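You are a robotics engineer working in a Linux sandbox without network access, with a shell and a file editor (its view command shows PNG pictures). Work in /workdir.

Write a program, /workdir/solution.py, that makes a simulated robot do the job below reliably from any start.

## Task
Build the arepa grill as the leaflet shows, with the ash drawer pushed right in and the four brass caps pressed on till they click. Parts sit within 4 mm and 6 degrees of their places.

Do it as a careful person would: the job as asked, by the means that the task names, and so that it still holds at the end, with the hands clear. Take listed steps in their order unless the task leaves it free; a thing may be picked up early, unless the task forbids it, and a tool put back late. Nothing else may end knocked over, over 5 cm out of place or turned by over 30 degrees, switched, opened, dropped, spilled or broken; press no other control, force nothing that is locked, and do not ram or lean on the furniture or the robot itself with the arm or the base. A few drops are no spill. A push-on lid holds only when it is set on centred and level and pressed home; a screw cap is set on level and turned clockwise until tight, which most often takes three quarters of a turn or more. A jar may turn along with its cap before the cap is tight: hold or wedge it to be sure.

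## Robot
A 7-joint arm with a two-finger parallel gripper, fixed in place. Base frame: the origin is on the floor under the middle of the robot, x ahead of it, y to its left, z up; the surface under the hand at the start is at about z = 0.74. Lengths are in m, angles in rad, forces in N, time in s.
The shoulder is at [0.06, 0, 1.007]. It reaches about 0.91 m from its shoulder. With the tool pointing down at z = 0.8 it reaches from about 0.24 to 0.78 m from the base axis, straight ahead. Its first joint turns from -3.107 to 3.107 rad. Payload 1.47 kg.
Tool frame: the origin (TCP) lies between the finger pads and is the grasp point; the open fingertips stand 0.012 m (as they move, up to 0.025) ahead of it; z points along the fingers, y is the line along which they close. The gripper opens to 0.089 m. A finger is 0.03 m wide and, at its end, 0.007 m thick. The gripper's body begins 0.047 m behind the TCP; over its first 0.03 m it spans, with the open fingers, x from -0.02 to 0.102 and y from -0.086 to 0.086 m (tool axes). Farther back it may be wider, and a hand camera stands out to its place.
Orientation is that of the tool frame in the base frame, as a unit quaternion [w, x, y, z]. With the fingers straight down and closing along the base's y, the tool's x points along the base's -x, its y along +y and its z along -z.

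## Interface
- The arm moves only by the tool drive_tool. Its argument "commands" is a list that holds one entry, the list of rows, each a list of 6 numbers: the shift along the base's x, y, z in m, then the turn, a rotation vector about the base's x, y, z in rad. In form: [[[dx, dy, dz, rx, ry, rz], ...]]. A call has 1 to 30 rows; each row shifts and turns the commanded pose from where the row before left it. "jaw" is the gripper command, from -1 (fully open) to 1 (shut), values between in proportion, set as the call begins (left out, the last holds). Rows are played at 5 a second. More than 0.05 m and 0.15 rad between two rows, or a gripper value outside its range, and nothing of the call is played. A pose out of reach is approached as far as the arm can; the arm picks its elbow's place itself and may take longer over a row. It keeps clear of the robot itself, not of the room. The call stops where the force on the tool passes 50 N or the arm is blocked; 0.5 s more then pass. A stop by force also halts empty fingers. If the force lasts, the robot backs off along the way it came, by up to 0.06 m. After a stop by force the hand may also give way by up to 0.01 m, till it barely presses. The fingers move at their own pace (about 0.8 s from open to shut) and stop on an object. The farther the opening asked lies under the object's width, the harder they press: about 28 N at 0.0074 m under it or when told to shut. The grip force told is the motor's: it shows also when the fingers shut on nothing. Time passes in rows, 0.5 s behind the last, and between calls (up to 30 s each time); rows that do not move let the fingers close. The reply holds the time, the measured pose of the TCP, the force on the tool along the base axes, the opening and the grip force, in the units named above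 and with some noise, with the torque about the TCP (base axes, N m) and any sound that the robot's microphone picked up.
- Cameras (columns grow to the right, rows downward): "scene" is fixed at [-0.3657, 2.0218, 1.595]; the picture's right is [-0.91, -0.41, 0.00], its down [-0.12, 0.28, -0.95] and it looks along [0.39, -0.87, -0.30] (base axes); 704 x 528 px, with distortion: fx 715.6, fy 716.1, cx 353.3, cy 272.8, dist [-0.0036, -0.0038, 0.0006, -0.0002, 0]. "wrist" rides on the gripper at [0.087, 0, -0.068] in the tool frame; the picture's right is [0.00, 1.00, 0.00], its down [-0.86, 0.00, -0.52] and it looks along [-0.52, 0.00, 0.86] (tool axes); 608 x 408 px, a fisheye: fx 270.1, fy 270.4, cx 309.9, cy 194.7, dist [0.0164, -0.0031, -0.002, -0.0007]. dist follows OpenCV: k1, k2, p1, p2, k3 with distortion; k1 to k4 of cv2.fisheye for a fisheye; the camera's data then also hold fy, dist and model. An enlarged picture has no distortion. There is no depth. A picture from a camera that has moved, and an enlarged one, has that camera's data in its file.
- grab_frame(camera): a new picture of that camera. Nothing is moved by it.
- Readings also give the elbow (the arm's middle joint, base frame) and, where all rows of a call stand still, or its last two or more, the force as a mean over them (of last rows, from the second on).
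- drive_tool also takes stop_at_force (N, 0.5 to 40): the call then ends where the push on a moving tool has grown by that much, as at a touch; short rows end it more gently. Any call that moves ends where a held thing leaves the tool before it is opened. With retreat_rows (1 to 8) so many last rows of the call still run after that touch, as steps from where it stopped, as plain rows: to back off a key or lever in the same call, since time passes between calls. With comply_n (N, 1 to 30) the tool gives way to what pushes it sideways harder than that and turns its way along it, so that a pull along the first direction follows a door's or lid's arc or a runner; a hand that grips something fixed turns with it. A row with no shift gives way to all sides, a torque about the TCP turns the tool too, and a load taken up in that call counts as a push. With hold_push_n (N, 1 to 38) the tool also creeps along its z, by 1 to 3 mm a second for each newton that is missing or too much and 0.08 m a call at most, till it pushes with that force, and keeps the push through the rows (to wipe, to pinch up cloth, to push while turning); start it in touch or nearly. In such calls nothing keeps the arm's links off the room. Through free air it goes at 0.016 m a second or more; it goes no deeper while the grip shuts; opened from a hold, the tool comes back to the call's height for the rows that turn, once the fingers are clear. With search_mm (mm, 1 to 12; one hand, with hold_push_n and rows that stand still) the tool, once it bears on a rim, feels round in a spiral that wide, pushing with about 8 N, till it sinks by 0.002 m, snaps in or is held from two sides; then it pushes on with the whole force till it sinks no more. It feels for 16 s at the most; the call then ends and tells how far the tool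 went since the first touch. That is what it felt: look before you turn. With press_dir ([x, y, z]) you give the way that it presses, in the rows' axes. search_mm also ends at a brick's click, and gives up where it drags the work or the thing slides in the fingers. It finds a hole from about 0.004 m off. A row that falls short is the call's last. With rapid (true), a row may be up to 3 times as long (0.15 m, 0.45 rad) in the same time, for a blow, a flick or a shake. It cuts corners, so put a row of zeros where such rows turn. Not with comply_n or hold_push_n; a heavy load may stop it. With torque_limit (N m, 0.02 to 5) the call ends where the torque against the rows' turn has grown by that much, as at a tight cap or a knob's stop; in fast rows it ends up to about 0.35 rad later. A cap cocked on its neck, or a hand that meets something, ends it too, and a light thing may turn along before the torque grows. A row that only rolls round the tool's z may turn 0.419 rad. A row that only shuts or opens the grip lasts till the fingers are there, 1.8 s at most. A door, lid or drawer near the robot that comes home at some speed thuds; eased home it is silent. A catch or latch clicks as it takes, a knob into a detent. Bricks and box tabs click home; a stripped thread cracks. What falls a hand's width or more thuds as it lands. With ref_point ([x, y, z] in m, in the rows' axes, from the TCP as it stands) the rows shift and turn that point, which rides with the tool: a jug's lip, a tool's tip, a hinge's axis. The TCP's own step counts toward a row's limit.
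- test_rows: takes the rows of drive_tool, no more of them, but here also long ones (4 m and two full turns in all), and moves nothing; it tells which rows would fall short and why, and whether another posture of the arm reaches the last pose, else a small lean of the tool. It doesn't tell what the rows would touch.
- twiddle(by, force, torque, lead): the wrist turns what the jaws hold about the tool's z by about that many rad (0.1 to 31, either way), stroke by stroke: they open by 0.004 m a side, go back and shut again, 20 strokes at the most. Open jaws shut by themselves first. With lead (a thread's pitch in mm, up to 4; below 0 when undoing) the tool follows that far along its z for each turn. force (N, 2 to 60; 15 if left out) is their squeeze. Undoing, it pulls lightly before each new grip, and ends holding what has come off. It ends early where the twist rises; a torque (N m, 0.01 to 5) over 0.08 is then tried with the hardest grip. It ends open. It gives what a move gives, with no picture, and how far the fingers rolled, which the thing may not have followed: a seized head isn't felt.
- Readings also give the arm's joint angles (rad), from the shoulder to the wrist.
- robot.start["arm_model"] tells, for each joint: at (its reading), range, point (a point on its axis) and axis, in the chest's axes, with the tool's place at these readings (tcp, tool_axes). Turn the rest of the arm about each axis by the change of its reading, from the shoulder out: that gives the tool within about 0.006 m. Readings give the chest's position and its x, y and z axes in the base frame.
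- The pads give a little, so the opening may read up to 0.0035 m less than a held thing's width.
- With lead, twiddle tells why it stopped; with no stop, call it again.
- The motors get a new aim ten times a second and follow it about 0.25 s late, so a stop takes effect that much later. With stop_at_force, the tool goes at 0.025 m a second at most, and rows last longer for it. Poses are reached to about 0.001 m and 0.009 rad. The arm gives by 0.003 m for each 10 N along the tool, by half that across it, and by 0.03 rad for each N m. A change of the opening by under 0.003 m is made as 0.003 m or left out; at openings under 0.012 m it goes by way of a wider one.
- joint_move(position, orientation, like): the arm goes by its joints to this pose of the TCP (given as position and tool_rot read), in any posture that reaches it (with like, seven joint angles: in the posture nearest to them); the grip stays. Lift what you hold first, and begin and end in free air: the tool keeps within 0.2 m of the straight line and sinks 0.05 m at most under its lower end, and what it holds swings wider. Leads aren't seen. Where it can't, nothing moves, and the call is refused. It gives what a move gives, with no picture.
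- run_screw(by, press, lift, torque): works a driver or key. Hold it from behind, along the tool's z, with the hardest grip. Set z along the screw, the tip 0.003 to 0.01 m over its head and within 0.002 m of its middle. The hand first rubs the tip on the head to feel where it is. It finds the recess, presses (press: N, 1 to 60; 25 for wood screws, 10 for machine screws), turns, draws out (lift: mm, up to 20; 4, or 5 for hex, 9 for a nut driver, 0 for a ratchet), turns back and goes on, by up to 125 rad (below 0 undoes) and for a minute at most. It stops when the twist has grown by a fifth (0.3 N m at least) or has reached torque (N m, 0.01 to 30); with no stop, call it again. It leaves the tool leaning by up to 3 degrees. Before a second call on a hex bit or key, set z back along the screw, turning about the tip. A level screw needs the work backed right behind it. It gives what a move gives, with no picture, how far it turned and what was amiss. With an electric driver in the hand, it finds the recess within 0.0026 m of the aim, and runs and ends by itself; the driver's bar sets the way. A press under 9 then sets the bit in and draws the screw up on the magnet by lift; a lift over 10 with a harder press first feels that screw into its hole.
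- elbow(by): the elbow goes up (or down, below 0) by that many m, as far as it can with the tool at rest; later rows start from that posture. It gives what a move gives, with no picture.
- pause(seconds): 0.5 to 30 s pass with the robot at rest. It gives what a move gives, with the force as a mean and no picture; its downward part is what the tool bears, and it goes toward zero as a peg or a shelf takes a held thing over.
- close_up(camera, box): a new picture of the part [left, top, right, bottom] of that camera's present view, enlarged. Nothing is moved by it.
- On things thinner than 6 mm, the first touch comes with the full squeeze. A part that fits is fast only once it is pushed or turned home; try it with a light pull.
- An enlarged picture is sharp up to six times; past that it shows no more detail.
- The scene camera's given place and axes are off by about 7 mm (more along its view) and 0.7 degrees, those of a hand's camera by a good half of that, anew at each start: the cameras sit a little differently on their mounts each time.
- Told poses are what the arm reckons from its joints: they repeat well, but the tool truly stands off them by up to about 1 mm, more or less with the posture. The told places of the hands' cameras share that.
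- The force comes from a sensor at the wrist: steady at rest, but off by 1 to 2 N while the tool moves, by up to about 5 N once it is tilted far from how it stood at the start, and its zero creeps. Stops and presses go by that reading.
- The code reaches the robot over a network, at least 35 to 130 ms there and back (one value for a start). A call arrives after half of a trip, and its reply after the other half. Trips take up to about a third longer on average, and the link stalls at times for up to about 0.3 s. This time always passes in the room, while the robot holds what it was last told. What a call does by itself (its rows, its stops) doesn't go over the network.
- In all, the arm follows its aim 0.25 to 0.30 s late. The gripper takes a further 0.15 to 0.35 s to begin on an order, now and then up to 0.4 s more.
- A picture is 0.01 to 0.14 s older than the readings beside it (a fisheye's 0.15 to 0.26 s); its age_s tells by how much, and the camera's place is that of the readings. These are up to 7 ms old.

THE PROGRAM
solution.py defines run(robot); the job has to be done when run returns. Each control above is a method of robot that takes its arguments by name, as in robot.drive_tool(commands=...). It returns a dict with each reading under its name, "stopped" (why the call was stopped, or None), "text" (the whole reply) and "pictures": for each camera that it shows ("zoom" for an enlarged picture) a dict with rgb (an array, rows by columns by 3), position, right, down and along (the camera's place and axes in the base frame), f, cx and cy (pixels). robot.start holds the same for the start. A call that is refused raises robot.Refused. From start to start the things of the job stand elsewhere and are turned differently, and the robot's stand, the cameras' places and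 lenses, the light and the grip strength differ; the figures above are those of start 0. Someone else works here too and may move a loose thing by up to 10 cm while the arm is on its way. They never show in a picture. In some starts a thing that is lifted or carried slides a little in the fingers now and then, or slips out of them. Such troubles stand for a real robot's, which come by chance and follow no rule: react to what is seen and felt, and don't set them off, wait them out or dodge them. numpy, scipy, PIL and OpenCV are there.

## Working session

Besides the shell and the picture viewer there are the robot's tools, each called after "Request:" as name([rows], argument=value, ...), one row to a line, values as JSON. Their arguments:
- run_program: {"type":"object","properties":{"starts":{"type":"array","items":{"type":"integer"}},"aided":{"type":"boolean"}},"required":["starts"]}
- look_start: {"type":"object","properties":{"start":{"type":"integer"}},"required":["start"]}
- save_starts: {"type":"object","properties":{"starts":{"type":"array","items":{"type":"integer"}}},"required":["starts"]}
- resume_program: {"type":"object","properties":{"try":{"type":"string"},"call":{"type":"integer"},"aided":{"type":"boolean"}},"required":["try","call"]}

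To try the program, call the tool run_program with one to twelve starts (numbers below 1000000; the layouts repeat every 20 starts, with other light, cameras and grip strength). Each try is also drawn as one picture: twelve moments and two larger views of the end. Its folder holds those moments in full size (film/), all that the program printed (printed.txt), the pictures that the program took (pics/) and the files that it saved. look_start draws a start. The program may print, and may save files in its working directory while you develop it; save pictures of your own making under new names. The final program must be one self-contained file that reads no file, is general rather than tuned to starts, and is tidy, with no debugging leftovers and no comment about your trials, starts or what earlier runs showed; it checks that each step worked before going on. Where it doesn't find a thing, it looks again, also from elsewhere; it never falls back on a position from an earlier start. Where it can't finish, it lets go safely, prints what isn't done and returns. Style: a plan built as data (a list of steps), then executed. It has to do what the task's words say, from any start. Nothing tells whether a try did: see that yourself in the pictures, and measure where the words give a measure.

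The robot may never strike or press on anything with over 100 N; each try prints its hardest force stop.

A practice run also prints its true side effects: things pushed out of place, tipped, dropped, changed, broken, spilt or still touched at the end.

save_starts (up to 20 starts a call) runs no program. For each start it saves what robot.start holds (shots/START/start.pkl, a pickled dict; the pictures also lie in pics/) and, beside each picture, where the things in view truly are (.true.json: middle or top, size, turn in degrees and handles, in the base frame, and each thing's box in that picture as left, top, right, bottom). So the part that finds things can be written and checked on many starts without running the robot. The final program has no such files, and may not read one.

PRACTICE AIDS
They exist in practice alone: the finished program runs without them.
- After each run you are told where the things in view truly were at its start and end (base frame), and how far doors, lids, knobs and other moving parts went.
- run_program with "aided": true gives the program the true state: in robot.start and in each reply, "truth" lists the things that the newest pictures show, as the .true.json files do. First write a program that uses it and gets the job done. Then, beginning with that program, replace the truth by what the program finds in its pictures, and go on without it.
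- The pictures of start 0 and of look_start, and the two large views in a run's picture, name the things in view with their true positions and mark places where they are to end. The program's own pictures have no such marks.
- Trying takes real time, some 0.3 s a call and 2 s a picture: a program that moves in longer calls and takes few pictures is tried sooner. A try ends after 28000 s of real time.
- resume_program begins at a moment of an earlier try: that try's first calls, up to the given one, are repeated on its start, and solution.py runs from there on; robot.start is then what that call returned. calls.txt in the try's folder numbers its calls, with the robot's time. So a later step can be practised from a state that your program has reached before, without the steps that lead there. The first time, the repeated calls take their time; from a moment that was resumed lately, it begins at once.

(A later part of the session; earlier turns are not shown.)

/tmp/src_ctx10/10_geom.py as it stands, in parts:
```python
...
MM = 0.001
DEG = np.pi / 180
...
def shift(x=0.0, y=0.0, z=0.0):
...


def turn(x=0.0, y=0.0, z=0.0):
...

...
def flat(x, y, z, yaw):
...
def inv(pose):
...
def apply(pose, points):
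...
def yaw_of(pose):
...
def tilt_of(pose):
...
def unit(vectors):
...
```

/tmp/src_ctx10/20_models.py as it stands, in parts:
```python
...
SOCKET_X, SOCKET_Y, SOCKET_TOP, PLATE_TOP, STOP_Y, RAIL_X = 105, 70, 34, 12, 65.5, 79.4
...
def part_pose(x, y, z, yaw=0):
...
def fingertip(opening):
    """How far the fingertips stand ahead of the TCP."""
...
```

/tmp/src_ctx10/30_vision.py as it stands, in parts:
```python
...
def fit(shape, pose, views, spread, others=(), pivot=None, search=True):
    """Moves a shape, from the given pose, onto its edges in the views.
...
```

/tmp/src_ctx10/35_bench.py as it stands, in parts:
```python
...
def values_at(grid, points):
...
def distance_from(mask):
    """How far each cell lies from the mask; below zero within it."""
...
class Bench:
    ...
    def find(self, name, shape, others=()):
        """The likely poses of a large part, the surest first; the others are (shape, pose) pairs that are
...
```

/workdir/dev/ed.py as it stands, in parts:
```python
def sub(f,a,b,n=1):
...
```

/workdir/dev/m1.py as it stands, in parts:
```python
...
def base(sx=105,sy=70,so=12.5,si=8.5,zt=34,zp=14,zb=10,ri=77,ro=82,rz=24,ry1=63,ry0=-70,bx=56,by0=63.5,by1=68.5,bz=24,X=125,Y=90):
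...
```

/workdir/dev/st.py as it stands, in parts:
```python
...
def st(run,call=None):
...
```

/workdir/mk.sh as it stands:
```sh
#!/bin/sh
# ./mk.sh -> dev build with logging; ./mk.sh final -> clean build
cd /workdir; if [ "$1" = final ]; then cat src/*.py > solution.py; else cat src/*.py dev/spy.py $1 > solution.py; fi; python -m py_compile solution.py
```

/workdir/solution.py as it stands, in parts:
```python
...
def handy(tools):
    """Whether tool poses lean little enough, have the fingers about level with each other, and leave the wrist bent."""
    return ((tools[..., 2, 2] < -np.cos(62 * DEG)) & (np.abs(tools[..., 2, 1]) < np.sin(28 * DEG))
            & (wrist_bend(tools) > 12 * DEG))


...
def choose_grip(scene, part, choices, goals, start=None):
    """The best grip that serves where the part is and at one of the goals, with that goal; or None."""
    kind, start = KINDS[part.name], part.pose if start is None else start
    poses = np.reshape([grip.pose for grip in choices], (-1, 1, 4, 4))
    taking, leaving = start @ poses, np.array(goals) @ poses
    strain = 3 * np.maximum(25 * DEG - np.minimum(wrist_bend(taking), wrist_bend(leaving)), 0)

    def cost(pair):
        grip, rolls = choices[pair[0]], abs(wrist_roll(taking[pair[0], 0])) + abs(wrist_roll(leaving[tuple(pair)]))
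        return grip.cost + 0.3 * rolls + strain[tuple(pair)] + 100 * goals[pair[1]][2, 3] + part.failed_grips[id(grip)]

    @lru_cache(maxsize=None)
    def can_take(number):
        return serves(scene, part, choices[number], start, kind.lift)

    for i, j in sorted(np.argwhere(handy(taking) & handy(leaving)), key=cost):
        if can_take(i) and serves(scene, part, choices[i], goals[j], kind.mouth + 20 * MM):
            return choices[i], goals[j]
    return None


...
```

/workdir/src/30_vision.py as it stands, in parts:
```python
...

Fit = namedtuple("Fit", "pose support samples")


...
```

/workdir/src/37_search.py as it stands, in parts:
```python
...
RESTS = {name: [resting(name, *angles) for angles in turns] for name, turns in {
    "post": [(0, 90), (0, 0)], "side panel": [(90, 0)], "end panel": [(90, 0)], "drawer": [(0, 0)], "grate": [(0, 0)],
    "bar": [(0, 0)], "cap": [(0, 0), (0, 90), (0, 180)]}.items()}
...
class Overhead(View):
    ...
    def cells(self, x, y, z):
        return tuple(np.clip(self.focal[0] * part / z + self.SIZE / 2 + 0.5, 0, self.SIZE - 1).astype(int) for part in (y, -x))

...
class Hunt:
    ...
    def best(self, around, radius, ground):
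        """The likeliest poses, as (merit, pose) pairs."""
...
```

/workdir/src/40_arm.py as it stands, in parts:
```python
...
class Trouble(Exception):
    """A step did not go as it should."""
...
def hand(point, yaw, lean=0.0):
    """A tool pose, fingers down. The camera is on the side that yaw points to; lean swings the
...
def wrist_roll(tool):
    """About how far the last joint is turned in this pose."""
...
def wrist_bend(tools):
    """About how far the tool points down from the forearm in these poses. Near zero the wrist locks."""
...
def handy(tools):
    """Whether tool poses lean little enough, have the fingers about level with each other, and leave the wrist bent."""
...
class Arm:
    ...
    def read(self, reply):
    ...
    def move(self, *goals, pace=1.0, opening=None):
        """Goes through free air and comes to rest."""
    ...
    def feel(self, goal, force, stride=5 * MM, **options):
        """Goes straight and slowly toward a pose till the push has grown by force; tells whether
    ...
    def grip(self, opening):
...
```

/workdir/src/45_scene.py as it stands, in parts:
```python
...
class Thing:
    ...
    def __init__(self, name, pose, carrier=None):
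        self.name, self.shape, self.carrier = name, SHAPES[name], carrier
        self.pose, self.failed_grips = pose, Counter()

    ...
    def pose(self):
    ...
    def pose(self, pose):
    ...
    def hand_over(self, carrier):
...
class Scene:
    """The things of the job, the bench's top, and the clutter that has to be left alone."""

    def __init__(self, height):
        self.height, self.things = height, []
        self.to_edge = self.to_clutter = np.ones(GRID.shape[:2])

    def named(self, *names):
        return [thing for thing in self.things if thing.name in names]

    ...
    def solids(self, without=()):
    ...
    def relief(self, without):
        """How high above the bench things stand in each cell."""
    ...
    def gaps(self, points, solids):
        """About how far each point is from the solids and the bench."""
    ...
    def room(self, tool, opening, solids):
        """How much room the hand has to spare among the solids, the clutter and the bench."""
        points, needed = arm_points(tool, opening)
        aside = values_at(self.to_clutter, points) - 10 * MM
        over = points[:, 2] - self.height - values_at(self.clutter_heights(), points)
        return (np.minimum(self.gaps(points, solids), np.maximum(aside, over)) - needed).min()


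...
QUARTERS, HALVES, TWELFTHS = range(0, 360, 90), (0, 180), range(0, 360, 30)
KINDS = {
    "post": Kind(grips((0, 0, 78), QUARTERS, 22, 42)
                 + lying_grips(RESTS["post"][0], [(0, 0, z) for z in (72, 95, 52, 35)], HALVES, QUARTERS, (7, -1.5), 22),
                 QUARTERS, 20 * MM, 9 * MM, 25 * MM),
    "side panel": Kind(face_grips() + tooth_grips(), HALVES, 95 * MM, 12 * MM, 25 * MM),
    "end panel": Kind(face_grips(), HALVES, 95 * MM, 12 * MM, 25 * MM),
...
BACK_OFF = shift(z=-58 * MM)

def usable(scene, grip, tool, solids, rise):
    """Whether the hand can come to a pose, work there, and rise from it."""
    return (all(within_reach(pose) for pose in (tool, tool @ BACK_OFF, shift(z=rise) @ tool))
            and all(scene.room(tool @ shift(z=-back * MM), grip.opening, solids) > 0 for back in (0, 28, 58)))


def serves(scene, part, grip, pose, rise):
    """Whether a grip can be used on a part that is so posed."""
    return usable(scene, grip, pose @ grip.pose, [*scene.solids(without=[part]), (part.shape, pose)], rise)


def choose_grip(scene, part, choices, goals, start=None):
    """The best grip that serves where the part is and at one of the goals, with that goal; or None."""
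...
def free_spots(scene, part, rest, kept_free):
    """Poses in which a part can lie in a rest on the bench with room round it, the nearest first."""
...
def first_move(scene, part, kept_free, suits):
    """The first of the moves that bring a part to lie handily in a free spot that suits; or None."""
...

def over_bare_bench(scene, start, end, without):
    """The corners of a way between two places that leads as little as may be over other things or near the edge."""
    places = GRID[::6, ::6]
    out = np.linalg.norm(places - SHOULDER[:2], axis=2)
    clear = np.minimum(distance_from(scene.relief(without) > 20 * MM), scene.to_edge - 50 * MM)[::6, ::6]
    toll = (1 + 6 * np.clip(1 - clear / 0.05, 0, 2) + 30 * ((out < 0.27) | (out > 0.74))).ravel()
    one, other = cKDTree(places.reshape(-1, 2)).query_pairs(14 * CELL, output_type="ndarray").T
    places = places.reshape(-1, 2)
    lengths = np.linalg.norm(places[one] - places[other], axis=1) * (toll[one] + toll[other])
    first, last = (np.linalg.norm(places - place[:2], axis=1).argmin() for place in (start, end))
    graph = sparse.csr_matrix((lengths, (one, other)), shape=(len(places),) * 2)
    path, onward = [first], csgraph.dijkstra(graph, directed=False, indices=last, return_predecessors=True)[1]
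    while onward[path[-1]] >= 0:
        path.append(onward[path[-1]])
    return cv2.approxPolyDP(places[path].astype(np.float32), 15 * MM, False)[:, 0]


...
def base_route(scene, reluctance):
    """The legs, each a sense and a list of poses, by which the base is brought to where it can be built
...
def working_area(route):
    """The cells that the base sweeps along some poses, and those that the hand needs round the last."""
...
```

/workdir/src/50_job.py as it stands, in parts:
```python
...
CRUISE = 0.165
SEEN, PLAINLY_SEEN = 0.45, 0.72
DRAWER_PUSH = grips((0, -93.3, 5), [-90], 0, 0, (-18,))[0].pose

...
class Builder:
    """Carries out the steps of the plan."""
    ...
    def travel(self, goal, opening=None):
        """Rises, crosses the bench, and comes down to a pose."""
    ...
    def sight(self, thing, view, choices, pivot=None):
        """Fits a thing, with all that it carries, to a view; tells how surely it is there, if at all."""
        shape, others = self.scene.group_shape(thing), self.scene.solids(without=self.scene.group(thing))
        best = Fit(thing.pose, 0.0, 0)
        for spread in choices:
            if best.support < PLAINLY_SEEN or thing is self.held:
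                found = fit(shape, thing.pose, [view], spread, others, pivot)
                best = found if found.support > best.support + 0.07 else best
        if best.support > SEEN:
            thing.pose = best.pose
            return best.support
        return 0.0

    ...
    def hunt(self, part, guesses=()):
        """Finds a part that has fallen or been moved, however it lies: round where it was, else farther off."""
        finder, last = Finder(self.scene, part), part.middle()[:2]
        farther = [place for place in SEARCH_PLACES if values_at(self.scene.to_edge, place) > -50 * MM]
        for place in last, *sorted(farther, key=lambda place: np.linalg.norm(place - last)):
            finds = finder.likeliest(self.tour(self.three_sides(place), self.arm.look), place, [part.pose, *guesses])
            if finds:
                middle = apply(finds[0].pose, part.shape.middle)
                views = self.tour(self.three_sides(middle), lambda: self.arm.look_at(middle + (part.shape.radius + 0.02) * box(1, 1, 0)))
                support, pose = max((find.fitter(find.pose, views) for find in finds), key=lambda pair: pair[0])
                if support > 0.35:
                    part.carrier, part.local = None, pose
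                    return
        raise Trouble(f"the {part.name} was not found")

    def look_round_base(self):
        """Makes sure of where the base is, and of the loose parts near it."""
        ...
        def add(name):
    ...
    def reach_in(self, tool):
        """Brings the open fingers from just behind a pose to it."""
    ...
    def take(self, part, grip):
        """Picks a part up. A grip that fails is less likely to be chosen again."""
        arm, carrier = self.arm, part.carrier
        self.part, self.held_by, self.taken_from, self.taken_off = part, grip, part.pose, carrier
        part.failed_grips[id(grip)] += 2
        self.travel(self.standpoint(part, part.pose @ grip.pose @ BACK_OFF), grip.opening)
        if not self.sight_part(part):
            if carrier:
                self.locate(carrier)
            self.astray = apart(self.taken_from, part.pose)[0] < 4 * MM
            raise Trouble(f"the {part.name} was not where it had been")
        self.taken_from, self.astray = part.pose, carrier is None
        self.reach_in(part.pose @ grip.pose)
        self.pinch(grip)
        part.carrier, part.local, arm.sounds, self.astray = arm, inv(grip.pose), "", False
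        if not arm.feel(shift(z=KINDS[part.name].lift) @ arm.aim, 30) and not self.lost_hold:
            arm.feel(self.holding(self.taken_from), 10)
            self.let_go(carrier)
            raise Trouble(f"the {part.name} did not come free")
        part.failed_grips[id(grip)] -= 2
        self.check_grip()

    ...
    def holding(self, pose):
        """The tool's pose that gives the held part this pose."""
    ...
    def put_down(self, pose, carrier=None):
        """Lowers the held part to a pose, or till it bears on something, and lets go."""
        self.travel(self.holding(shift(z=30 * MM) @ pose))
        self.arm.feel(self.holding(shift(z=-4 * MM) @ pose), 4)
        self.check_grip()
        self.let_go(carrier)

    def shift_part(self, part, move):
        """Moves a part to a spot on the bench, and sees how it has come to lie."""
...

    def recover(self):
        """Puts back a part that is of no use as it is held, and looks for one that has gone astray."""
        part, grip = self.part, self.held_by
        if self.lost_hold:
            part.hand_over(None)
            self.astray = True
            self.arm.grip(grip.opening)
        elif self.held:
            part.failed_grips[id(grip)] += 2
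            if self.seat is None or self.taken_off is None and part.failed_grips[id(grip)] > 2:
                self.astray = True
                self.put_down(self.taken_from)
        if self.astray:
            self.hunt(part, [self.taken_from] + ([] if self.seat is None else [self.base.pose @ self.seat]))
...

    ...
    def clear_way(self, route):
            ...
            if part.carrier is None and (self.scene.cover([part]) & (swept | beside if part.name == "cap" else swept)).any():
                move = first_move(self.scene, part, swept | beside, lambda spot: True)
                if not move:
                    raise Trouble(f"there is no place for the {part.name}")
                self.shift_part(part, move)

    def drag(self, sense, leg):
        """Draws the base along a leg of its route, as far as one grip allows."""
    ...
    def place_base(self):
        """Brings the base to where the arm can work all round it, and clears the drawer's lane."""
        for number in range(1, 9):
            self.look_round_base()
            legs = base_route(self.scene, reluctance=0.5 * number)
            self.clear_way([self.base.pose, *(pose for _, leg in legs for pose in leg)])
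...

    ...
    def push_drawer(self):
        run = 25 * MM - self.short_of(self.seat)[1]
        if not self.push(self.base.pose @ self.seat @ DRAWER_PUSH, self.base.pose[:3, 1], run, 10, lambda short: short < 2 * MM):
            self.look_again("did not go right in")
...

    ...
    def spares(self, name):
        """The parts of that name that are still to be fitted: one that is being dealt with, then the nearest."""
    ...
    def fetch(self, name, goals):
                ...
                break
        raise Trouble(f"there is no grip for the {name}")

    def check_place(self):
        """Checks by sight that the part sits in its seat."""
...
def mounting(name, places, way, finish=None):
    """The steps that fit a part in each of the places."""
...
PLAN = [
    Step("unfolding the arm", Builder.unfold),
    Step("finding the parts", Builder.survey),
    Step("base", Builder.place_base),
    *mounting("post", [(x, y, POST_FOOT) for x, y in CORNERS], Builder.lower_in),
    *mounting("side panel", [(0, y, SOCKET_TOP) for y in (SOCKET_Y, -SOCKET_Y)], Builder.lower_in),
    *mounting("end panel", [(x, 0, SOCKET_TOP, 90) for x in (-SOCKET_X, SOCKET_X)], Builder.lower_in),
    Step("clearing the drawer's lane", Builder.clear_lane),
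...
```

```bash
cd /workdir && cat > /tmp/e.py <<'E'
exec(open('/workdir/dev/ed.py').read())
sub('F','''        return tuple(np.clip(self.focal[0] * part / z + self.SIZE / 2 + 0.5, 0, self.SIZE - 1).astype(int) for part in (y, -x))''',
'''        scale = self.focal[0] / np.minimum(z, -0.01)
        return tuple(np.clip(scale * part + self.SIZE / 2 + 0.5, 0, self.SIZE - 1).astype(int) for part in (y, -x))''')
s=open('/workdir/src/37_search.py').read()
s+='''
    def surest(self, finds, views):
        """The support and pose of the find that close views bear out best, taken together and one by one."""
        def mended(support, pose):
            alone = [fit(self.shape, pose, [view], np.repeat([1 * MM, 0], 3), self.known).support for view in views]
            return (support + np.mean(alone)) / 2 * (support > 0.2), pose

        fits = sorted((find.fitter(find.pose, views) for find in finds), key=lambda pair: -pair[0])
        return max(itertools.starmap(mended, fits[:12]), key=lambda pair: pair[0])
'''
open('/workdir/src/37_search.py','w').write(s)
sub('J','''                support, pose = max((find.fitter(find.pose, views) for find in finds), key=lambda pair: pair[0])
                if support > 0.35:
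                    part.carrier, part.local = None, pose
''','''                support, pose = finder.surest(finds, views)
                if support > (0.37 if place is last else 0.55):
                    part.carrier, part.local, part.least_support = None, pose, min(SEEN, support - 0.15)
''')
sub('J','''        if best.support > SEEN:
            thing.pose''','''        if best.support > thing.least_support:
            thing.pose''')
sub('J','''SEEN, PLAINLY_SEEN = 0.45, 0.72
''','')
sub('V','''Fit = namedtuple("Fit", "pose support samples")
''','''# support: the share of a shape's edges that the pictures bear out.
Fit = namedtuple("Fit", "pose support samples")
SEEN, PLAINLY_SEEN = 0.45, 0.72
''')
sub('S','''        self.pose, self.failed_grips = pose, Counter()''','''        self.pose, self.failed_grips, self.least_support = pose, Counter(), SEEN''')
sub('J','''        part.carrier, part.local, arm.sounds, self.astray = arm, inv(grip.pose), "", False
''','''        part.carrier, part.local, part.least_support = arm, inv(grip.pose), SEEN
        arm.sounds, self.astray = "", False
''')
# clutter margin
sub('S','''        self.height, self.things = height, []
''','''        self.height, self.things, self.berth = height, [], 10 * MM
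''')
sub('S','''values_at(self.to_clutter, points) - 10 * MM
''','''values_at(self.to_clutter, points) - self.berth
''')
sub('S','''    """The things of the job, the bench's top, and the clutter that has to be left alone."""''',
'''    """The things of the job, the bench's top, and the clutter, whose outline the hand gives a berth."""''')
# shove
sub('S','''def over_bare_bench(''','''def shoves(scene, part):
    """The poses between which the shut fingers can push a part out of a tight place; to the roomiest place first."""
    others, skin = scene.solids(without=[part]), apply(part.pose, part.shape.skin(part.shape.radius / 8))
    low, middle, options = skin[:, 2].min(), part.middle(), []
    room = np.minimum(distance_from(scene.relief([part]) > low - scene.height + 12 * MM), scene.to_edge - 40 * MM)
    for yaw in np.arange(0, 360, 15) * DEG:
        for run in np.arange(10, 160, 10) * MM:
            moved = apply(shift(run * np.cos(yaw), run * np.sin(yaw), 5 * MM), skin)
            if scene.gaps(moved, others).min() < -3 * MM or values_at(scene.to_clutter, moved).min() < 0:
                break
            if run > 25 * MM:
                options.append((0.1 * run - np.minimum(values_at(room, moved), 60 * MM).mean(), yaw, run))
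    blocked = set()
    for _, yaw, run in sorted(options):
        along = flat(*middle[:2], 0, yaw)
        behind = apply(inv(along), skin)[:, 0].min() - 22 * MM
        for height, lean, side in itertools.product((low + 3 * MM, middle[2]), (0, 25, 45), QUARTERS):
            tool = along @ hand((behind, 0, height + 15 * MM * np.sin(lean * DEG)), side * DEG, lean * DEG) @ shift(z=-fingertip(0))
            way = [shift(*done * along[:3, 0]) @ tool for done in np.linspace(0, run + 12 * MM, 8)]
            if (yaw, height, lean, side) not in blocked and handy(tool) and usable(scene, 0, tool, scene.solids(), 0):
                if all(usable(scene, 0, pose, others, 0) for pose in way):
                    yield tool, way[-1]
            else:
                blocked.add((yaw, height, lean, side))


def over_bare_bench(''')
sub('S','def usable(scene, grip, tool, solids, rise):','def usable(scene, opening, tool, solids, rise):')
sub('S','shift(z=-back * MM), grip.opening, solids)','shift(z=-back * MM), opening, solids)')
sub('S','return usable(scene, grip, pose @','return usable(scene, grip.opening, pose @')
sub('J','usable(scene, grip, ','usable(scene, grip.opening, ',0)
sub('J','''    def recover(self):
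        """Puts back a part that is of no use as it is held, and looks for one that has gone astray."""''','''    def shove(self, part):
        """Pushes a part that cannot be gripped to where there is more room, and sees how it has come to lie."""
        for start, end in shoves(self.scene, part):
            self.part, self.taken_from, self.seat, self.astray = part, part.pose, None, True
            self.travel(start @ BACK_OFF, 0.0)
            self.reach_in(start)
            self.arm.feel(end, 8)
            part.pose = shift(*self.arm.pose[:3, 3] - start[:3, 3]) @ part.pose
            self.arm.move(shift(*5 * MM * unit(start[:3, 3] - end[:3, 3])) @ self.arm.aim @ BACK_OFF, pace=0.4)
            return self.recover()
        self.scene.berth = max(self.scene.berth - 15 * MM, -20 * MM)
        raise Trouble(f"there is no grip for the {part.name}")

    def recover(self):
        """Puts down a part that is of no use as it is held, and looks for one that has gone astray."""''')
sub('J','''            if self.seat is None or self.taken_off is None and part.failed_grips[id(grip)] > 2:
                self.astray = True
                self.put_down(self.taken_from)
''','''            if self.seat is None or part.failed_grips[id(grip)] > 2 and "panel" not in part.name:
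                spots = [self.taken_from]
                if self.taken_off:
                    spots = free_spots(self.scene, part, RESTS[part.name][-1], working_area([self.base.pose])[1]) + spots
                self.astray = True
                self.put_down(spots[0])
''')
sub('J','self.travel(self.holding(shift(z=30 * MM) @ pose))','self.travel(self.holding(shift(z=40 * MM) @ pose))')
sub('J','''            else:
                break
        raise Trouble(f"there is no grip for the {name}")''','''            else:
                loose = [part for part in self.spares(name) if part.carrier is None]
                if not loose:
                    break
                self.shove(loose[0])
        raise Trouble(f"there is no grip for the {name}")''')
sub('J','''                move = first_move(self.scene, part, swept | beside, lambda spot: True)
                if not move:
                    raise Trouble(f"there is no place for the {part.name}")
                self.shift_part(part, move)
''','''                move = first_move(self.scene, part, swept | beside, lambda spot: True)
                if not move:
                    self.shove(part)
                    raise Trouble(f"the {part.name} could not be lifted out of the way")
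                self.shift_part(part, move)
''')
sub('J','lambda short: short < 2 * MM','lambda short: short < 4 * MM')
sub('J','''        for number in range(1, 9):
            self.look_round_base()
            legs = base_route(self.scene, reluctance=0.5 * number)''','''        for number in range(1, 13):
            self.look_round_base()
            legs = base_route(self.scene, reluctance=0.5 * number)''')
sub('J','for y in (SOCKET_Y, -SOCKET_Y)], Builder.lower_in),\n    *mounting("end','for y in (-SOCKET_Y, SOCKET_Y)], Builder.lower_in),\n    *mounting("end')
E
python /tmp/e.py; ./mk.sh; cat > /tmp/t.py <<'E'
exec(open('/workdir/dev/st.py').read())
import time
for run,name in (('017_start61','post'),('017_start60','cap')):
    sc=st(run); part=[c for c in sc.named(name) if c not in sc.fitted][0]; B=sc.base
    seats=[s.arguments[1] for s in PLAN if s.arguments and s.arguments[0]==name]; goals=[B.pose@seats[-1]@turn(z=a*DEG) for a in KINDS[name].turns]; C=KINDS[name].grips; K=working_area([B.pose])[1]
    for berth in (10,-5,-20):
        sc.berth=berth*MM; t0=time.time(); mv=first_move(sc,part,K,lambda s:choose_grip(sc,part,C,goals,s)); t1=time.time()
        x=next(shoves(sc,part),None); print(run,berth,bool(mv),part.middle(),x and (x[0][:3,3],x[1][:3,3],180-tilt_of(x[0])/DEG),'%.1f %.1f'%(t1-t0,time.time()-t1))
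        if x:
            P=part.pose; part.pose=shift(*(x[1]-x[0])[:3,3]*.9)@P; print('   then',bool(choose_grip(sc,part,C,goals)),bool(first_move(sc,part,K,lambda s:choose_grip(sc,part,C,goals,s)))); part.pose=P; break
E
OMP_NUM_THREADS=1 python /tmp/t.py;  OMP_NUM_THREADS=1 python dev/t4.py | grep "^9\|^13\|^15\|^18\|NONE" | cut -c1-120
```

```text
017_start61 10 False [0.5177 0.17   0.7616] (array([0.5177, 0.1037, 0.7896]), array([0.5177, 0.2657, 0.7896]), np.float64(45.0)) 17.8 2.4
   then True True
017_start60 10 False [ 0.7191 -0.017   0.7473] None 10.8 5.3
017_start60 -5 False [ 0.7191 -0.017   0.7473] (array([0.724 , 0.001 , 0.7752]), array([ 0.7105, -0.0492,  0.7752]), np.float64(45.0)) 10.5 0.6
   then False True
9  | lean 25 x0 z92 w 3 | lean 15 x0 z110 w 19 | lean 0 x0 z87 w 3 | lean 0 x0 z87 w 3 || direct False workable False le
13  | lean 25 x0 z92 w 3 | lean 25 x0 z108 w 19 | lean 0 x0 z87 w 3 | lean 0 x0 z87 w 3 || direct False workable False l
15  | lean 45 x0 z96 w 3 NONE | lean 0 x0 z87 w 3 | lean 25 x0 z92 w 3 || direct False workable False lean 35 cost 3.3 [
18  | lean 25 x0 z92 w 3 | lean 25 x0 z108 w 19 | lean 0 x0 z87 w 3 | lean 0 x0 z87 w 3 || direct False workable False l
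```

```bash
cd /workdir && cat > /tmp/t.py <<'E'
exec(open('/workdir/dev/st.py').read())
import re
handy0=handy
def handy(tools): return ((tools[..., 2, 2] < -np.cos(62 * DEG)) & (np.abs(tools[..., 2, 1]) < np.sin(28 * DEG)))
for d in sorted(glob.glob('runs/01[5-7]_*')):
    n=int(d.split('start')[1])
    if n%20 not in (1,9,13,15,18): continue
    m=re.search(r'== side panel 1 of 2 c(\d+)',open(d+'/printed.txt').read())
    if not m: continue
    line=d[5:]+' '
    for order in ((70,-70),(-70,70)):
        sc=st(d[5:],int(m[1])); B=sc.base
        for y in order:
            part=min([x for x in sc.named('side panel') if x.carrier is not B],key=lambda x:x.pose[0,3])
            ch=choose_grip(sc,part,KINDS['side panel'].grips,[B.pose@part_pose(0,y,34,a) for a in HALVES])
            if not ch: line+=' NONE'; continue
            g=ch[0]; T=ch[1]@g.pose; line+=f" [{y} l{tilt_of(g.pose@turn(x=np.pi))/DEG:.0f} w{g.width*1e3:.0f} b{wrist_bend(T)/DEG:.0f} r{wrist_roll(T)/DEG:.0f}]"; part.hand_over(B); part.pose=ch[1]
        line+=' ||'
    print(line,(B.pose[:2,3]*1e3).round(),round(yaw_of(B.pose)/DEG))
E
OMP_NUM_THREADS=1 python /tmp/t.py; grep -h "take side" runs/*_start[1357]5/printed.txt | tail -4
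```

```text
015_start21  [70 l0 w3 b57 r70] [-70 l25 w3 b34 r75] || [-70 l0 w3 b46 r65] [70 l25 w3 b46 r78] || [591. -74.] -76
015_start29  [70 l25 w3 b46 r-79] [-70 l15 w19 b30 r28] || [-70 l25 w3 b35 r-76] [70 l15 w19 b35 r21] || [585.  17.] -109
015_start33  [70 l25 w3 b46 r80] [-70 l25 w19 b15 r-29] || [-70 l25 w3 b35 r77] [70 l25 w19 b19 r-22] || [581. -30.] -73
015_start35  [70 l45 w3 b33 r-77] [-70 l35 w19 b94 r-154] || [-70 l45 w3 b90 r135] [70 l35 w19 b7 r33] || [593.  72.] -111
015_start38  [70 l25 w3 b45 r76] [-70 l25 w19 b18 r-35] || [-70 l25 w3 b33 r72] [70 l25 w19 b21 r-26] || [591. -28.] -68
016_start41  [70 l0 w3 b55 r67] [-70 l25 w3 b31 r69] || [-70 l0 w3 b45 r60] [70 l25 w3 b42 r75] || [572. -80.] -72
017_start69  [70 l25 w3 b46 r-80] [-70 l15 w19 b29 r27] || [-70 l25 w3 b35 r-76] [70 l15 w19 b35 r20] || [581.  21.] -109
017_start73  [70 l25 w3 b50 r84] [-70 l25 w19 b14 r-23] || [-70 l25 w3 b39 r82] [70 l25 w19 b18 r-16] || [586. -37.] -78
017_start75  [70 l45 w3 b39 r-83] [-70 l35 w19 b93 r-159] || [-70 l45 w3 b27 r-81] [70 l35 w19 b3 r26] || [573.  75.] -105
017_start78  [70 l25 w3 b47 r-79] [-70 l25 w19 b16 r31] || [-70 l25 w3 b35 r-75] [70 l25 w19 b20 r23] || [595. -27.] -114
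  take side panel [737.5 365.9 750.3] cost 1.5 lean 45 w 3 stretch 0.630 roll -72
  take side panel [787.5 366.1 750.3] cost 2.7 lean 35 w 19 stretch 0.612 roll 31
  take side panel [736.5 364.7 748.5] cost 1.5 lean 45 w 3 stretch 0.629 roll -72
  take side panel [786.5 364.9 748.5] cost 2.7 lean 35 w 19 stretch 0.611 roll 31
```

```bash
cd /workdir && cat > /tmp/e.py <<'E'
exec(open('/workdir/dev/ed.py').read())
sub('J','for y in (-SOCKET_Y, SOCKET_Y)], Builder.lower_in),\n    *mounting("end','for y in (SOCKET_Y, -SOCKET_Y)], Builder.lower_in),\n    *mounting("end')
sub('A','def handy(tools):','def handy(tools, bend=12 * DEG):')
sub('A','(wrist_bend(tools) > 12 * DEG))','(wrist_bend(tools) > bend))')
sub('S','''np.argwhere(handy(taking) & handy(leaving))''','''np.argwhere(handy(taking, bend) & handy(leaving, bend))''')
sub('S','''    strain = 3 *''','''    bend = -15 * DEG if "panel" in part.name else 12 * DEG
    strain = 3 *''')
E
python /tmp/e.py; ./mk.sh; OMP_NUM_THREADS=1 python dev/t4.py | grep "^15\|NONE" | cut -c1-120; python -m pyflakes solution.py 2>&1 | head
```

```text
15  | lean 45 x0 z96 w 3 | lean 35 x0 z107 w 19 | lean 0 x0 z87 w 3 | lean 25 x0 z92 w 3 || direct False workable False 
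python3.13: No module named pyflakes
```

Request:
run_program(starts=[80,81,82,83,84,85,86,87,88,89,90,91], aided=false)

```text
start 80: the program ran to its end; ended at 1231 s after 577 calls; force stops 0; side effects: none; picture: runs/018_start80/film.png
truly, at the start (base frame, m): grill base middle [0.522, 0.043, 0.757], turned -161.0 degrees; grooved corner post middle [0.435, 0.39, 0.813], turned -90.0 degrees; grooved corner post middle [0.435, 0.336, 0.813], turned -90.0 degrees; grooved corner post middle [0.435, 0.282, 0.813], turned -90.0 degrees; grooved corner post middle [0.435, 0.228, 0.813], turned -90.0 degrees; notched side panel middle [0.689, 0.315, 0.797], turned -90.0 degrees; ledged end panel middle [0.584, 0.315, 0.797], turned -90.0 degrees; notched side panel middle [0.639, 0.315, 0.797], turned -90.0 degrees; ledged end panel middle [0.531, 0.315, 0.797], turned -90.0 degrees; ash drawer middle [0.724, -0.5, 0.749], turned 17.0 degrees; charcoal grate middle [0.643, -0.213, 0.762], turned 1.0 degrees; grill bar middle [0.399, -0.368, 0.765], turned 0.0 degrees; grill bar middle [0.427, -0.368, 0.765], turned 0.0 degrees; grill bar middle [0.453, -0.368, 0.765], turned 0.0 degrees; grill bar middle [0.481, -0.368, 0.765], turned 0.0 degrees; grill bar middle [0.509, -0.368, 0.765], turned 0.0 degrees
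truly, at the end (base frame, m): grill base middle [0.549, 0.019, 0.757], turned -113.0 degrees; grooved corner post middle [0.444, -0.051, 0.815], turned 157.0 degrees; grooved corner post middle [0.525, 0.143, 0.815], turned -112.0 degrees; grooved corner post middle [0.573, -0.105, 0.815], turned -113.0 degrees; grooved corner post middle [0.654, 0.089, 0.815], turned -113.0 degrees; notched side panel middle [0.485, 0.045, 0.821], turned -113.0 degrees; ledged end panel middle [0.509, -0.078, 0.821], turned 157.0 degrees; notched side panel middle [0.613, -0.009, 0.821], turned -113.0 degrees; ledged end panel middle [0.59, 0.116, 0.821], turned 157.0 degrees; ash drawer middle [0.691, -0.409, 0.749], turned -10.0 degrees; charcoal grate middle [0.643, -0.213, 0.762], turned 1.0 degrees; grill bar middle [0.399, -0.368, 0.765], turned 0.0 degrees; grill bar middle [0.427, -0.368, 0.765], turned 0.0 degrees; grill bar middle [0.453, -0.368, 0.765], turned 0.0 degrees; grill bar middle [0.481, -0.368, 0.765], turned 0.0 degrees; grill bar middle [0.509, -0.368, 0.765], turned 0.0 degrees
                                                                                                                                                                                                                                                                                                                                                                                                                                                                                                                                                                                                                                                                                                                                                                                                                                                                                                                                                                                                                                                                                                                                                                                                                                                                                                                                           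                                                                                                                                                                                                                                                                                                                                                                                                                                                                                                                                                                                                                                                                                                                                                                                                                                                                                                                                                                                                                                                                                                                                                                                                                   END c577 t1231 cpu142 real1393 rss445

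start 81: the program ran to its end; ended at 1209 s after 582 calls; force stops 0; side effects: none; picture: runs/018_start81/film.png
truly, at the start (base frame, m): grill base middle [0.617, -0.081, 0.757], turned 103.0 degrees; grooved corner post middle [0.485, 0.29, 0.813], turned -90.0 degrees; grooved corner post middle [0.485, 0.236, 0.813], turned -90.0 degrees; grooved corner post middle [0.485, 0.182, 0.813], turned -90.0 degrees; grooved corner post middle [0.485, 0.128, 0.813], turned -90.0 degrees; notched side panel middle [0.739, 0.215, 0.797], turned -90.0 degrees; ledged end panel middle [0.634, 0.215, 0.797], turned -90.0 degrees; notched side panel middle [0.689, 0.215, 0.797], turned -90.0 degrees; ledged end panel middle [0.581, 0.215, 0.797], turned -90.0 degrees; ash drawer middle [0.747, -0.527, 0.749], turned 50.0 degrees; charcoal grate middle [0.691, -0.304, 0.762], turned 0.0 degrees; grill bar middle [0.449, -0.468, 0.765], turned 0.0 degrees; grill bar middle [0.477, -0.468, 0.765], turned 0.0 degrees; grill bar middle [0.503, -0.468, 0.765], turned 0.0 degrees; grill bar middle [0.531, -0.468, 0.765], turned 0.0 degrees; grill bar middle [0.559, -0.468, 0.765], turned 0.0 degrees
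truly, at the end (base frame, m): grill base middle [0.57, -0.081, 0.757], turned -72.0 degrees; grooved corner post middle [0.536, -0.202, 0.815], turned -72.0 degrees; grooved corner post middle [0.471, -0.003, 0.815], turned -72.0 degrees; grooved corner post middle [0.669, -0.159, 0.815], turned -72.0 degrees; grooved corner post middle [0.605, 0.041, 0.815], turned -72.0 degrees; notched side panel middle [0.504, -0.103, 0.821], turned 108.0 degrees; ledged end panel middle [0.602, -0.181, 0.821], turned -162.0 degrees; notched side panel middle [0.637, -0.059, 0.821], turned 108.0 degrees; ledged end panel middle [0.539, 0.02, 0.821], turned -162.0 degrees; ash drawer middle [0.492, -0.649, 0.749], turned 83.0 degrees; charcoal grate middle [0.691, -0.304, 0.762], turned 0.0 degrees; grill bar middle [0.448, -0.467, 0.765], turned -1.0 degrees; grill bar middle [0.476, -0.468, 0.765], turned 1.0 degrees; grill bar middle [0.503, -0.468, 0.765], turned 0.0 degrees; grill bar middle [0.531, -0.468, 0.765], turned 0.0 degrees; grill bar middle [0.559, -0.468, 0.765], turned 0.0 degrees
                                                                                                                                                                                                                                                                                                                                                                                                                                                                                                                                                                                                                                                                                                                                                                                                                                                                                                                                                                                                                                                                                                                                                                                                                                                                                                                                             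                                                                                                                                                                                                                                                                                                                                                                                                                                                                                                                                                                                                                                                                                                                                                                                                                                                                                                                                                                                                                                                                                                                                                                                                                 END c582 t1209 cpu167 real1434 rss294

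start 82: the program ran to its end; ended at 1373 s after 694 calls; force stops 0; side effects: none; picture: runs/018_start82/film.png
truly, at the start (base frame, m): grill base middle [0.606, -0.088, 0.757], turned 91.0 degrees; grooved corner post middle [0.385, 0.29, 0.813], turned -90.0 degrees; grooved corner post middle [0.385, 0.236, 0.813], turned -90.0 degrees; grooved corner post middle [0.385, 0.182, 0.813], turned -90.0 degrees; grooved corner post middle [0.385, 0.128, 0.813], turned -90.0 degrees; notched side panel middle [0.639, 0.215, 0.797], turned -90.0 degrees; ledged end panel middle [0.534, 0.215, 0.797], turned -90.0 degrees; notched side panel middle [0.589, 0.215, 0.797], turned -90.0 degrees; ledged end panel middle [0.481, 0.215, 0.797], turned -90.0 degrees; ash drawer middle [0.67, -0.539, 0.749], turned -152.0 degrees; charcoal grate middle [0.584, -0.309, 0.762], turned 1.0 degrees; grill bar middle [0.349, -0.468, 0.765], turned 0.0 degrees; grill bar middle [0.377, -0.468, 0.765], turned 0.0 degrees; grill bar middle [0.403, -0.468, 0.765], turned 0.0 degrees; grill bar middle [0.431, -0.468, 0.765], turned 0.0 degrees; grill bar middle [0.459, -0.468, 0.765], turned 0.0 degrees
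truly, at the end (base frame, m): grill base middle [0.568, -0.083, 0.757], turned -38.0 degrees; grooved corner post middle [0.608, -0.203, 0.816], turned -128.0 degrees; grooved corner post middle [0.442, -0.074, 0.815], turned -128.0 degrees; grooved corner post middle [0.694, -0.092, 0.815], turned -128.0 degrees; grooved corner post middle [0.529, 0.037, 0.816], turned -128.0 degrees; notched side panel middle [0.526, -0.139, 0.821], turned 142.0 degrees; ledged end panel middle [0.651, -0.148, 0.821], turned -127.0 degrees; notched side panel middle [0.612, -0.028, 0.821], turned 142.0 degrees; ledged end panel middle [0.485, -0.018, 0.821], turned -128.0 degrees; ash drawer middle [0.558, -0.096, 0.761], turned -38.0 degrees; charcoal grate middle [0.569, -0.082, 0.828], turned 142.0 degrees; grill bar middle [0.51, -0.037, 0.863], turned 142.0 degrees; grill bar middle [0.534, -0.055, 0.863], turned 143.0 degrees; grill bar middle [0.557, -0.075, 0.863], turned 142.0 degrees; grill bar middle [0.58, -0.093, 0.863], turned 142.0 degrees; grill bar middle [0.604, -0.111, 0.863], turned 142.0 degrees
                                                                                                                                                                                                                                                                                                                                                                                                                                                                                                                                                                                                                                                                                                                                                                                                                                                                                                                                                                                                                                                                                                                                                                                                                                                                                                                            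                                                                                                                                                                                                                                                                                                                                                                                                                                                                                                                                                                                                                                                                                                                                                                                                                                                                                                                                                                                                                                                                                                                                                                                                                                  END c694 t1373 cpu112 real1663 rss483

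start 83: the program ran to its end; ended at 458 s after 236 calls; force stops 0; side effects: none; picture: runs/018_start83/film.png
truly, at the start (base frame, m): grill base middle [0.566, -0.021, 0.757], turned -153.0 degrees; grooved corner post middle [0.435, 0.34, 0.813], turned -90.0 degrees; grooved corner post middle [0.435, 0.286, 0.813], turned -90.0 degrees; grooved corner post middle [0.435, 0.232, 0.813], turned -90.0 degrees; grooved corner post middle [0.435, 0.178, 0.813], turned -90.0 degrees; notched side panel middle [0.689, 0.265, 0.797], turned -90.0 degrees; ledged end panel middle [0.584, 0.265, 0.797], turned -90.0 degrees; notched side panel middle [0.639, 0.265, 0.797], turned -90.0 degrees; ledged end panel middle [0.531, 0.265, 0.797], turned -90.0 degrees; ash drawer middle [0.804, -0.43, 0.749], turned -100.0 degrees; charcoal grate middle [0.637, -0.248, 0.762], turned -8.0 degrees; grill bar middle [0.399, -0.418, 0.765], turned 0.0 degrees; grill bar middle [0.427, -0.418, 0.765], turned 0.0 degrees; grill bar middle [0.453, -0.418, 0.765], turned 0.0 degrees; grill bar middle [0.481, -0.418, 0.765], turned 0.0 degrees; grill bar middle [0.509, -0.418, 0.765], turned 0.0 degrees
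truly, at the end (base frame, m): grill base middle [0.545, -0.03, 0.757], turned -68.0 degrees; grooved corner post middle [0.519, -0.154, 0.815], turned -68.0 degrees; grooved corner post middle [0.441, 0.041, 0.815], turned -68.0 degrees; grooved corner post middle [0.649, -0.101, 0.815], turned -67.0 degrees; grooved corner post middle [0.57, 0.094, 0.815], turned -70.0 degrees; notched side panel middle [0.689, 0.265, 0.797], turned -90.0 degrees; ledged end panel middle [0.583, 0.265, 0.797], turned -90.0 degrees; notched side panel middle [0.613, 0.269, 0.803], turned -90.0 degrees; ledged end panel middle [0.531, 0.265, 0.797], turned -90.0 degrees; ash drawer middle [0.804, -0.43, 0.749], turned -100.0 degrees; charcoal grate middle [0.67, -0.25, 0.762], turned 21.0 degrees; grill bar middle [0.399, -0.418, 0.765], turned 0.0 degrees; grill bar middle [0.427, -0.418, 0.765], turned 0.0 degrees; grill bar middle [0.453, -0.418, 0.765], turned 0.0 degrees; grill bar middle [0.481, -0.418, 0.765], turned 0.0 degrees; grill bar middle [0.509, -0.418, 0.765], turned 0.0 degrees
                                                                                                                                                                                                                                                                                                                                                                                                                                                                                                                                                                                                                                                                                                                                                                                                                                                                                                                                                                                                                                                                                                                                                                                                                                                                                                                                                    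                                                                                                                                                                                                                                                                                                                                                                                                                                                                                                                                                                                                                                                                                                                                                                                                                                                                                                                                                                                                                                                                                                                                                                                                             END c236 t458 cpu37 real591 rss286

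start 84: the program ran to its end; ended at 1108 s after 539 calls; force stops 0; side effects: none; picture: runs/018_start84/film.png
truly, at the start (base frame, m): grill base middle [0.575, -0.02, 0.757], turned -86.0 degrees; grooved corner post middle [0.385, 0.34, 0.813], turned -90.0 degrees; grooved corner post middle [0.385, 0.286, 0.813], turned -90.0 degrees; grooved corner post middle [0.385, 0.232, 0.813], turned -90.0 degrees; grooved corner post middle [0.385, 0.178, 0.813], turned -90.0 degrees; notched side panel middle [0.639, 0.265, 0.797], turned -90.0 degrees; ledged end panel middle [0.534, 0.265, 0.797], turned -90.0 degrees; notched side panel middle [0.589, 0.265, 0.797], turned -90.0 degrees; ledged end panel middle [0.481, 0.265, 0.797], turned -90.0 degrees; ash drawer middle [0.679, -0.445, 0.749], turned -123.0 degrees; charcoal grate middle [0.58, -0.254, 0.762], turned 4.0 degrees; grill bar middle [0.349, -0.418, 0.765], turned 0.0 degrees; grill bar middle [0.377, -0.418, 0.765], turned 0.0 degrees; grill bar middle [0.403, -0.418, 0.765], turned 0.0 degrees; grill bar middle [0.431, -0.418, 0.765], turned 0.0 degrees; grill bar middle [0.459, -0.418, 0.765], turned 0.0 degrees
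truly, at the end (base frame, m): grill base middle [0.566, -0.024, 0.757], turned -68.0 degrees; grooved corner post middle [0.541, -0.147, 0.815], turned -158.0 degrees; grooved corner post middle [0.461, 0.047, 0.815], turned -67.0 degrees; grooved corner post middle [0.671, -0.094, 0.815], turned -68.0 degrees; grooved corner post middle [0.591, 0.1, 0.815], turned -68.0 degrees; notched side panel middle [0.502, -0.05, 0.821], turned 112.0 degrees; ledged end panel middle [0.606, -0.12, 0.821], turned -158.0 degrees; notched side panel middle [0.631, 0.004, 0.821], turned 112.0 degrees; ledged end panel middle [0.527, 0.074, 0.821], turned -158.0 degrees; ash drawer middle [0.631, -0.451, 0.749], turned -94.0 degrees; charcoal grate middle [0.58, -0.254, 0.762], turned 4.0 degrees; grill bar middle [0.349, -0.418, 0.765], turned 0.0 degrees; grill bar middle [0.377, -0.418, 0.765], turned 0.0 degrees; grill bar middle [0.403, -0.418, 0.765], turned 0.0 degrees; grill bar middle [0.431, -0.418, 0.765], turned 0.0 degrees; grill bar middle [0.459, -0.418, 0.765], turned 0.0 degrees
                                                                                                                                                                                                                                                                                                                                                                                                                                                                                                                                                                                                                                                                                                                                                                                                                                                                                                                                                                                                                                                                                                                                                                                                                                                                                                                                                 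                                                                                                                                                                                                                                                                                                                                                                                                                                                                                                                                                                                                                                                                                                                                                                                                                                                                                                                                                                                                                                                                                                                                                                                                             END c539 t1108 cpu110 real1265 rss279

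start 85: the program ran to its end; ended at 1398 s after 665 calls; force stops 0; side effects: none; picture: runs/018_start85/film.png
truly, at the start (base frame, m): grill base middle [0.517, -0.074, 0.757], turned 179.0 degrees; grooved corner post middle [0.385, 0.29, 0.813], turned -90.0 degrees; grooved corner post middle [0.385, 0.236, 0.813], turned -90.0 degrees; grooved corner post middle [0.385, 0.182, 0.813], turned -90.0 degrees; grooved corner post middle [0.385, 0.128, 0.813], turned -90.0 degrees; notched side panel middle [0.639, 0.215, 0.797], turned -90.0 degrees; ledged end panel middle [0.534, 0.215, 0.797], turned -90.0 degrees; notched side panel middle [0.589, 0.215, 0.797], turned -90.0 degrees; ledged end panel middle [0.481, 0.215, 0.797], turned -90.0 degrees; ash drawer middle [0.745, -0.493, 0.749], turned 128.0 degrees; charcoal grate middle [0.59, -0.277, 0.762], turned -18.0 degrees; grill bar middle [0.349, -0.468, 0.765], turned 0.0 degrees; grill bar middle [0.377, -0.468, 0.765], turned 0.0 degrees; grill bar middle [0.403, -0.468, 0.765], turned 0.0 degrees; grill bar middle [0.431, -0.468, 0.765], turned 0.0 degrees; grill bar middle [0.459, -0.468, 0.765], turned 0.0 degrees
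truly, at the end (base frame, m): grill base middle [0.565, -0.083, 0.757], turned -78.0 degrees; grooved corner post middle [0.519, -0.201, 0.815], turned -77.0 degrees; grooved corner post middle [0.474, 0.004, 0.815], turned -77.0 degrees; grooved corner post middle [0.656, -0.171, 0.815], turned -78.0 degrees; grooved corner post middle [0.611, 0.034, 0.815], turned -78.0 degrees; notched side panel middle [0.497, -0.098, 0.821], turned 102.0 degrees; ledged end panel middle [0.587, -0.186, 0.821], turned -168.0 degrees; notched side panel middle [0.634, -0.068, 0.821], turned 102.0 degrees; ledged end panel middle [0.543, 0.02, 0.821], turned -168.0 degrees; ash drawer middle [0.63, -0.531, 0.749], turned 90.0 degrees; charcoal grate middle [0.551, -0.33, 0.762], turned -19.0 degrees; grill bar middle [0.349, -0.468, 0.765], turned 0.0 degrees; grill bar middle [0.377, -0.468, 0.765], turned 0.0 degrees; grill bar middle [0.403, -0.468, 0.765], turned 0.0 degrees; grill bar middle [0.431, -0.468, 0.765], turned 0.0 degrees; grill bar middle [0.459, -0.468, 0.765], turned 0.0 degrees
                                                                                                                                                                                                                                                                                                                                                                                                                                                                                                                                                                                                                                                                                                                                                                                                                                                                                                                                                                                                                                                                                                                                                                                                                                                                                                                                              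                                                                                                                                                                                                                                                                                                                                                                                                                                                                                                                                                                                                                                                                                                                                                                                                                                                                                                                                                                                                                                                                                                                                                                                                                END c665 t1398 cpu176 real1579 rss450

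start 86: the program ran to its end; ended at 2080 s after 905 calls; force stops 33, the hardest at 58 N; side effects: none; picture: runs/018_start86/film.png
truly, at the start (base frame, m): grill base middle [0.387, 0.029, 0.757], turned -88.0 degrees; grooved corner post middle [0.385, 0.39, 0.813], turned -90.0 degrees; grooved corner post middle [0.385, 0.336, 0.813], turned -90.0 degrees; grooved corner post middle [0.385, 0.282, 0.813], turned -90.0 degrees; grooved corner post middle [0.385, 0.228, 0.813], turned -90.0 degrees; notched side panel middle [0.639, 0.315, 0.797], turned -90.0 degrees; ledged end panel middle [0.534, 0.315, 0.797], turned -90.0 degrees; notched side panel middle [0.589, 0.315, 0.797], turned -90.0 degrees; ledged end panel middle [0.481, 0.315, 0.797], turned -90.0 degrees; ash drawer middle [0.633, -0.408, 0.749], turned -5.0 degrees; charcoal grate middle [0.623, -0.084, 0.762], turned -84.0 degrees; grill bar middle [0.349, -0.368, 0.765], turned 0.0 degrees; grill bar middle [0.377, -0.368, 0.765], turned 0.0 degrees; grill bar middle [0.403, -0.368, 0.765], turned 0.0 degrees; grill bar middle [0.431, -0.368, 0.765], turned 0.0 degrees; grill bar middle [0.459, -0.368, 0.765], turned 0.0 degrees
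truly, at the end (base frame, m): grill base middle [0.407, 0.037, 0.757], turned -30.0 degrees; grooved corner post middle [0.385, 0.39, 0.813], turned -90.0 degrees; grooved corner post middle [0.385, 0.336, 0.813], turned -90.0 degrees; grooved corner post middle [0.385, 0.282, 0.813], turned -90.0 degrees; grooved corner post middle [0.385, 0.228, 0.813], turned -90.0 degrees; notched side panel middle [0.639, 0.315, 0.797], turned -90.0 degrees; ledged end panel middle [0.534, 0.315, 0.797], turned -90.0 degrees; notched side panel middle [0.589, 0.315, 0.797], turned -90.0 degrees; ledged end panel middle [0.481, 0.315, 0.797], turned -90.0 degrees; ash drawer middle [0.633, -0.408, 0.749], turned -5.0 degrees; charcoal grate middle [0.631, -0.229, 0.762], turned -24.0 degrees; grill bar middle [0.349, -0.368, 0.765], turned 0.0 degrees; grill bar middle [0.377, -0.368, 0.765], turned 0.0 degrees; grill bar middle [0.403, -0.368, 0.765], turned 0.0 degrees; grill bar middle [0.431, -0.368, 0.765], turned 0.0 degrees; grill bar middle [0.459, -0.368, 0.765], turned 0.0 degrees
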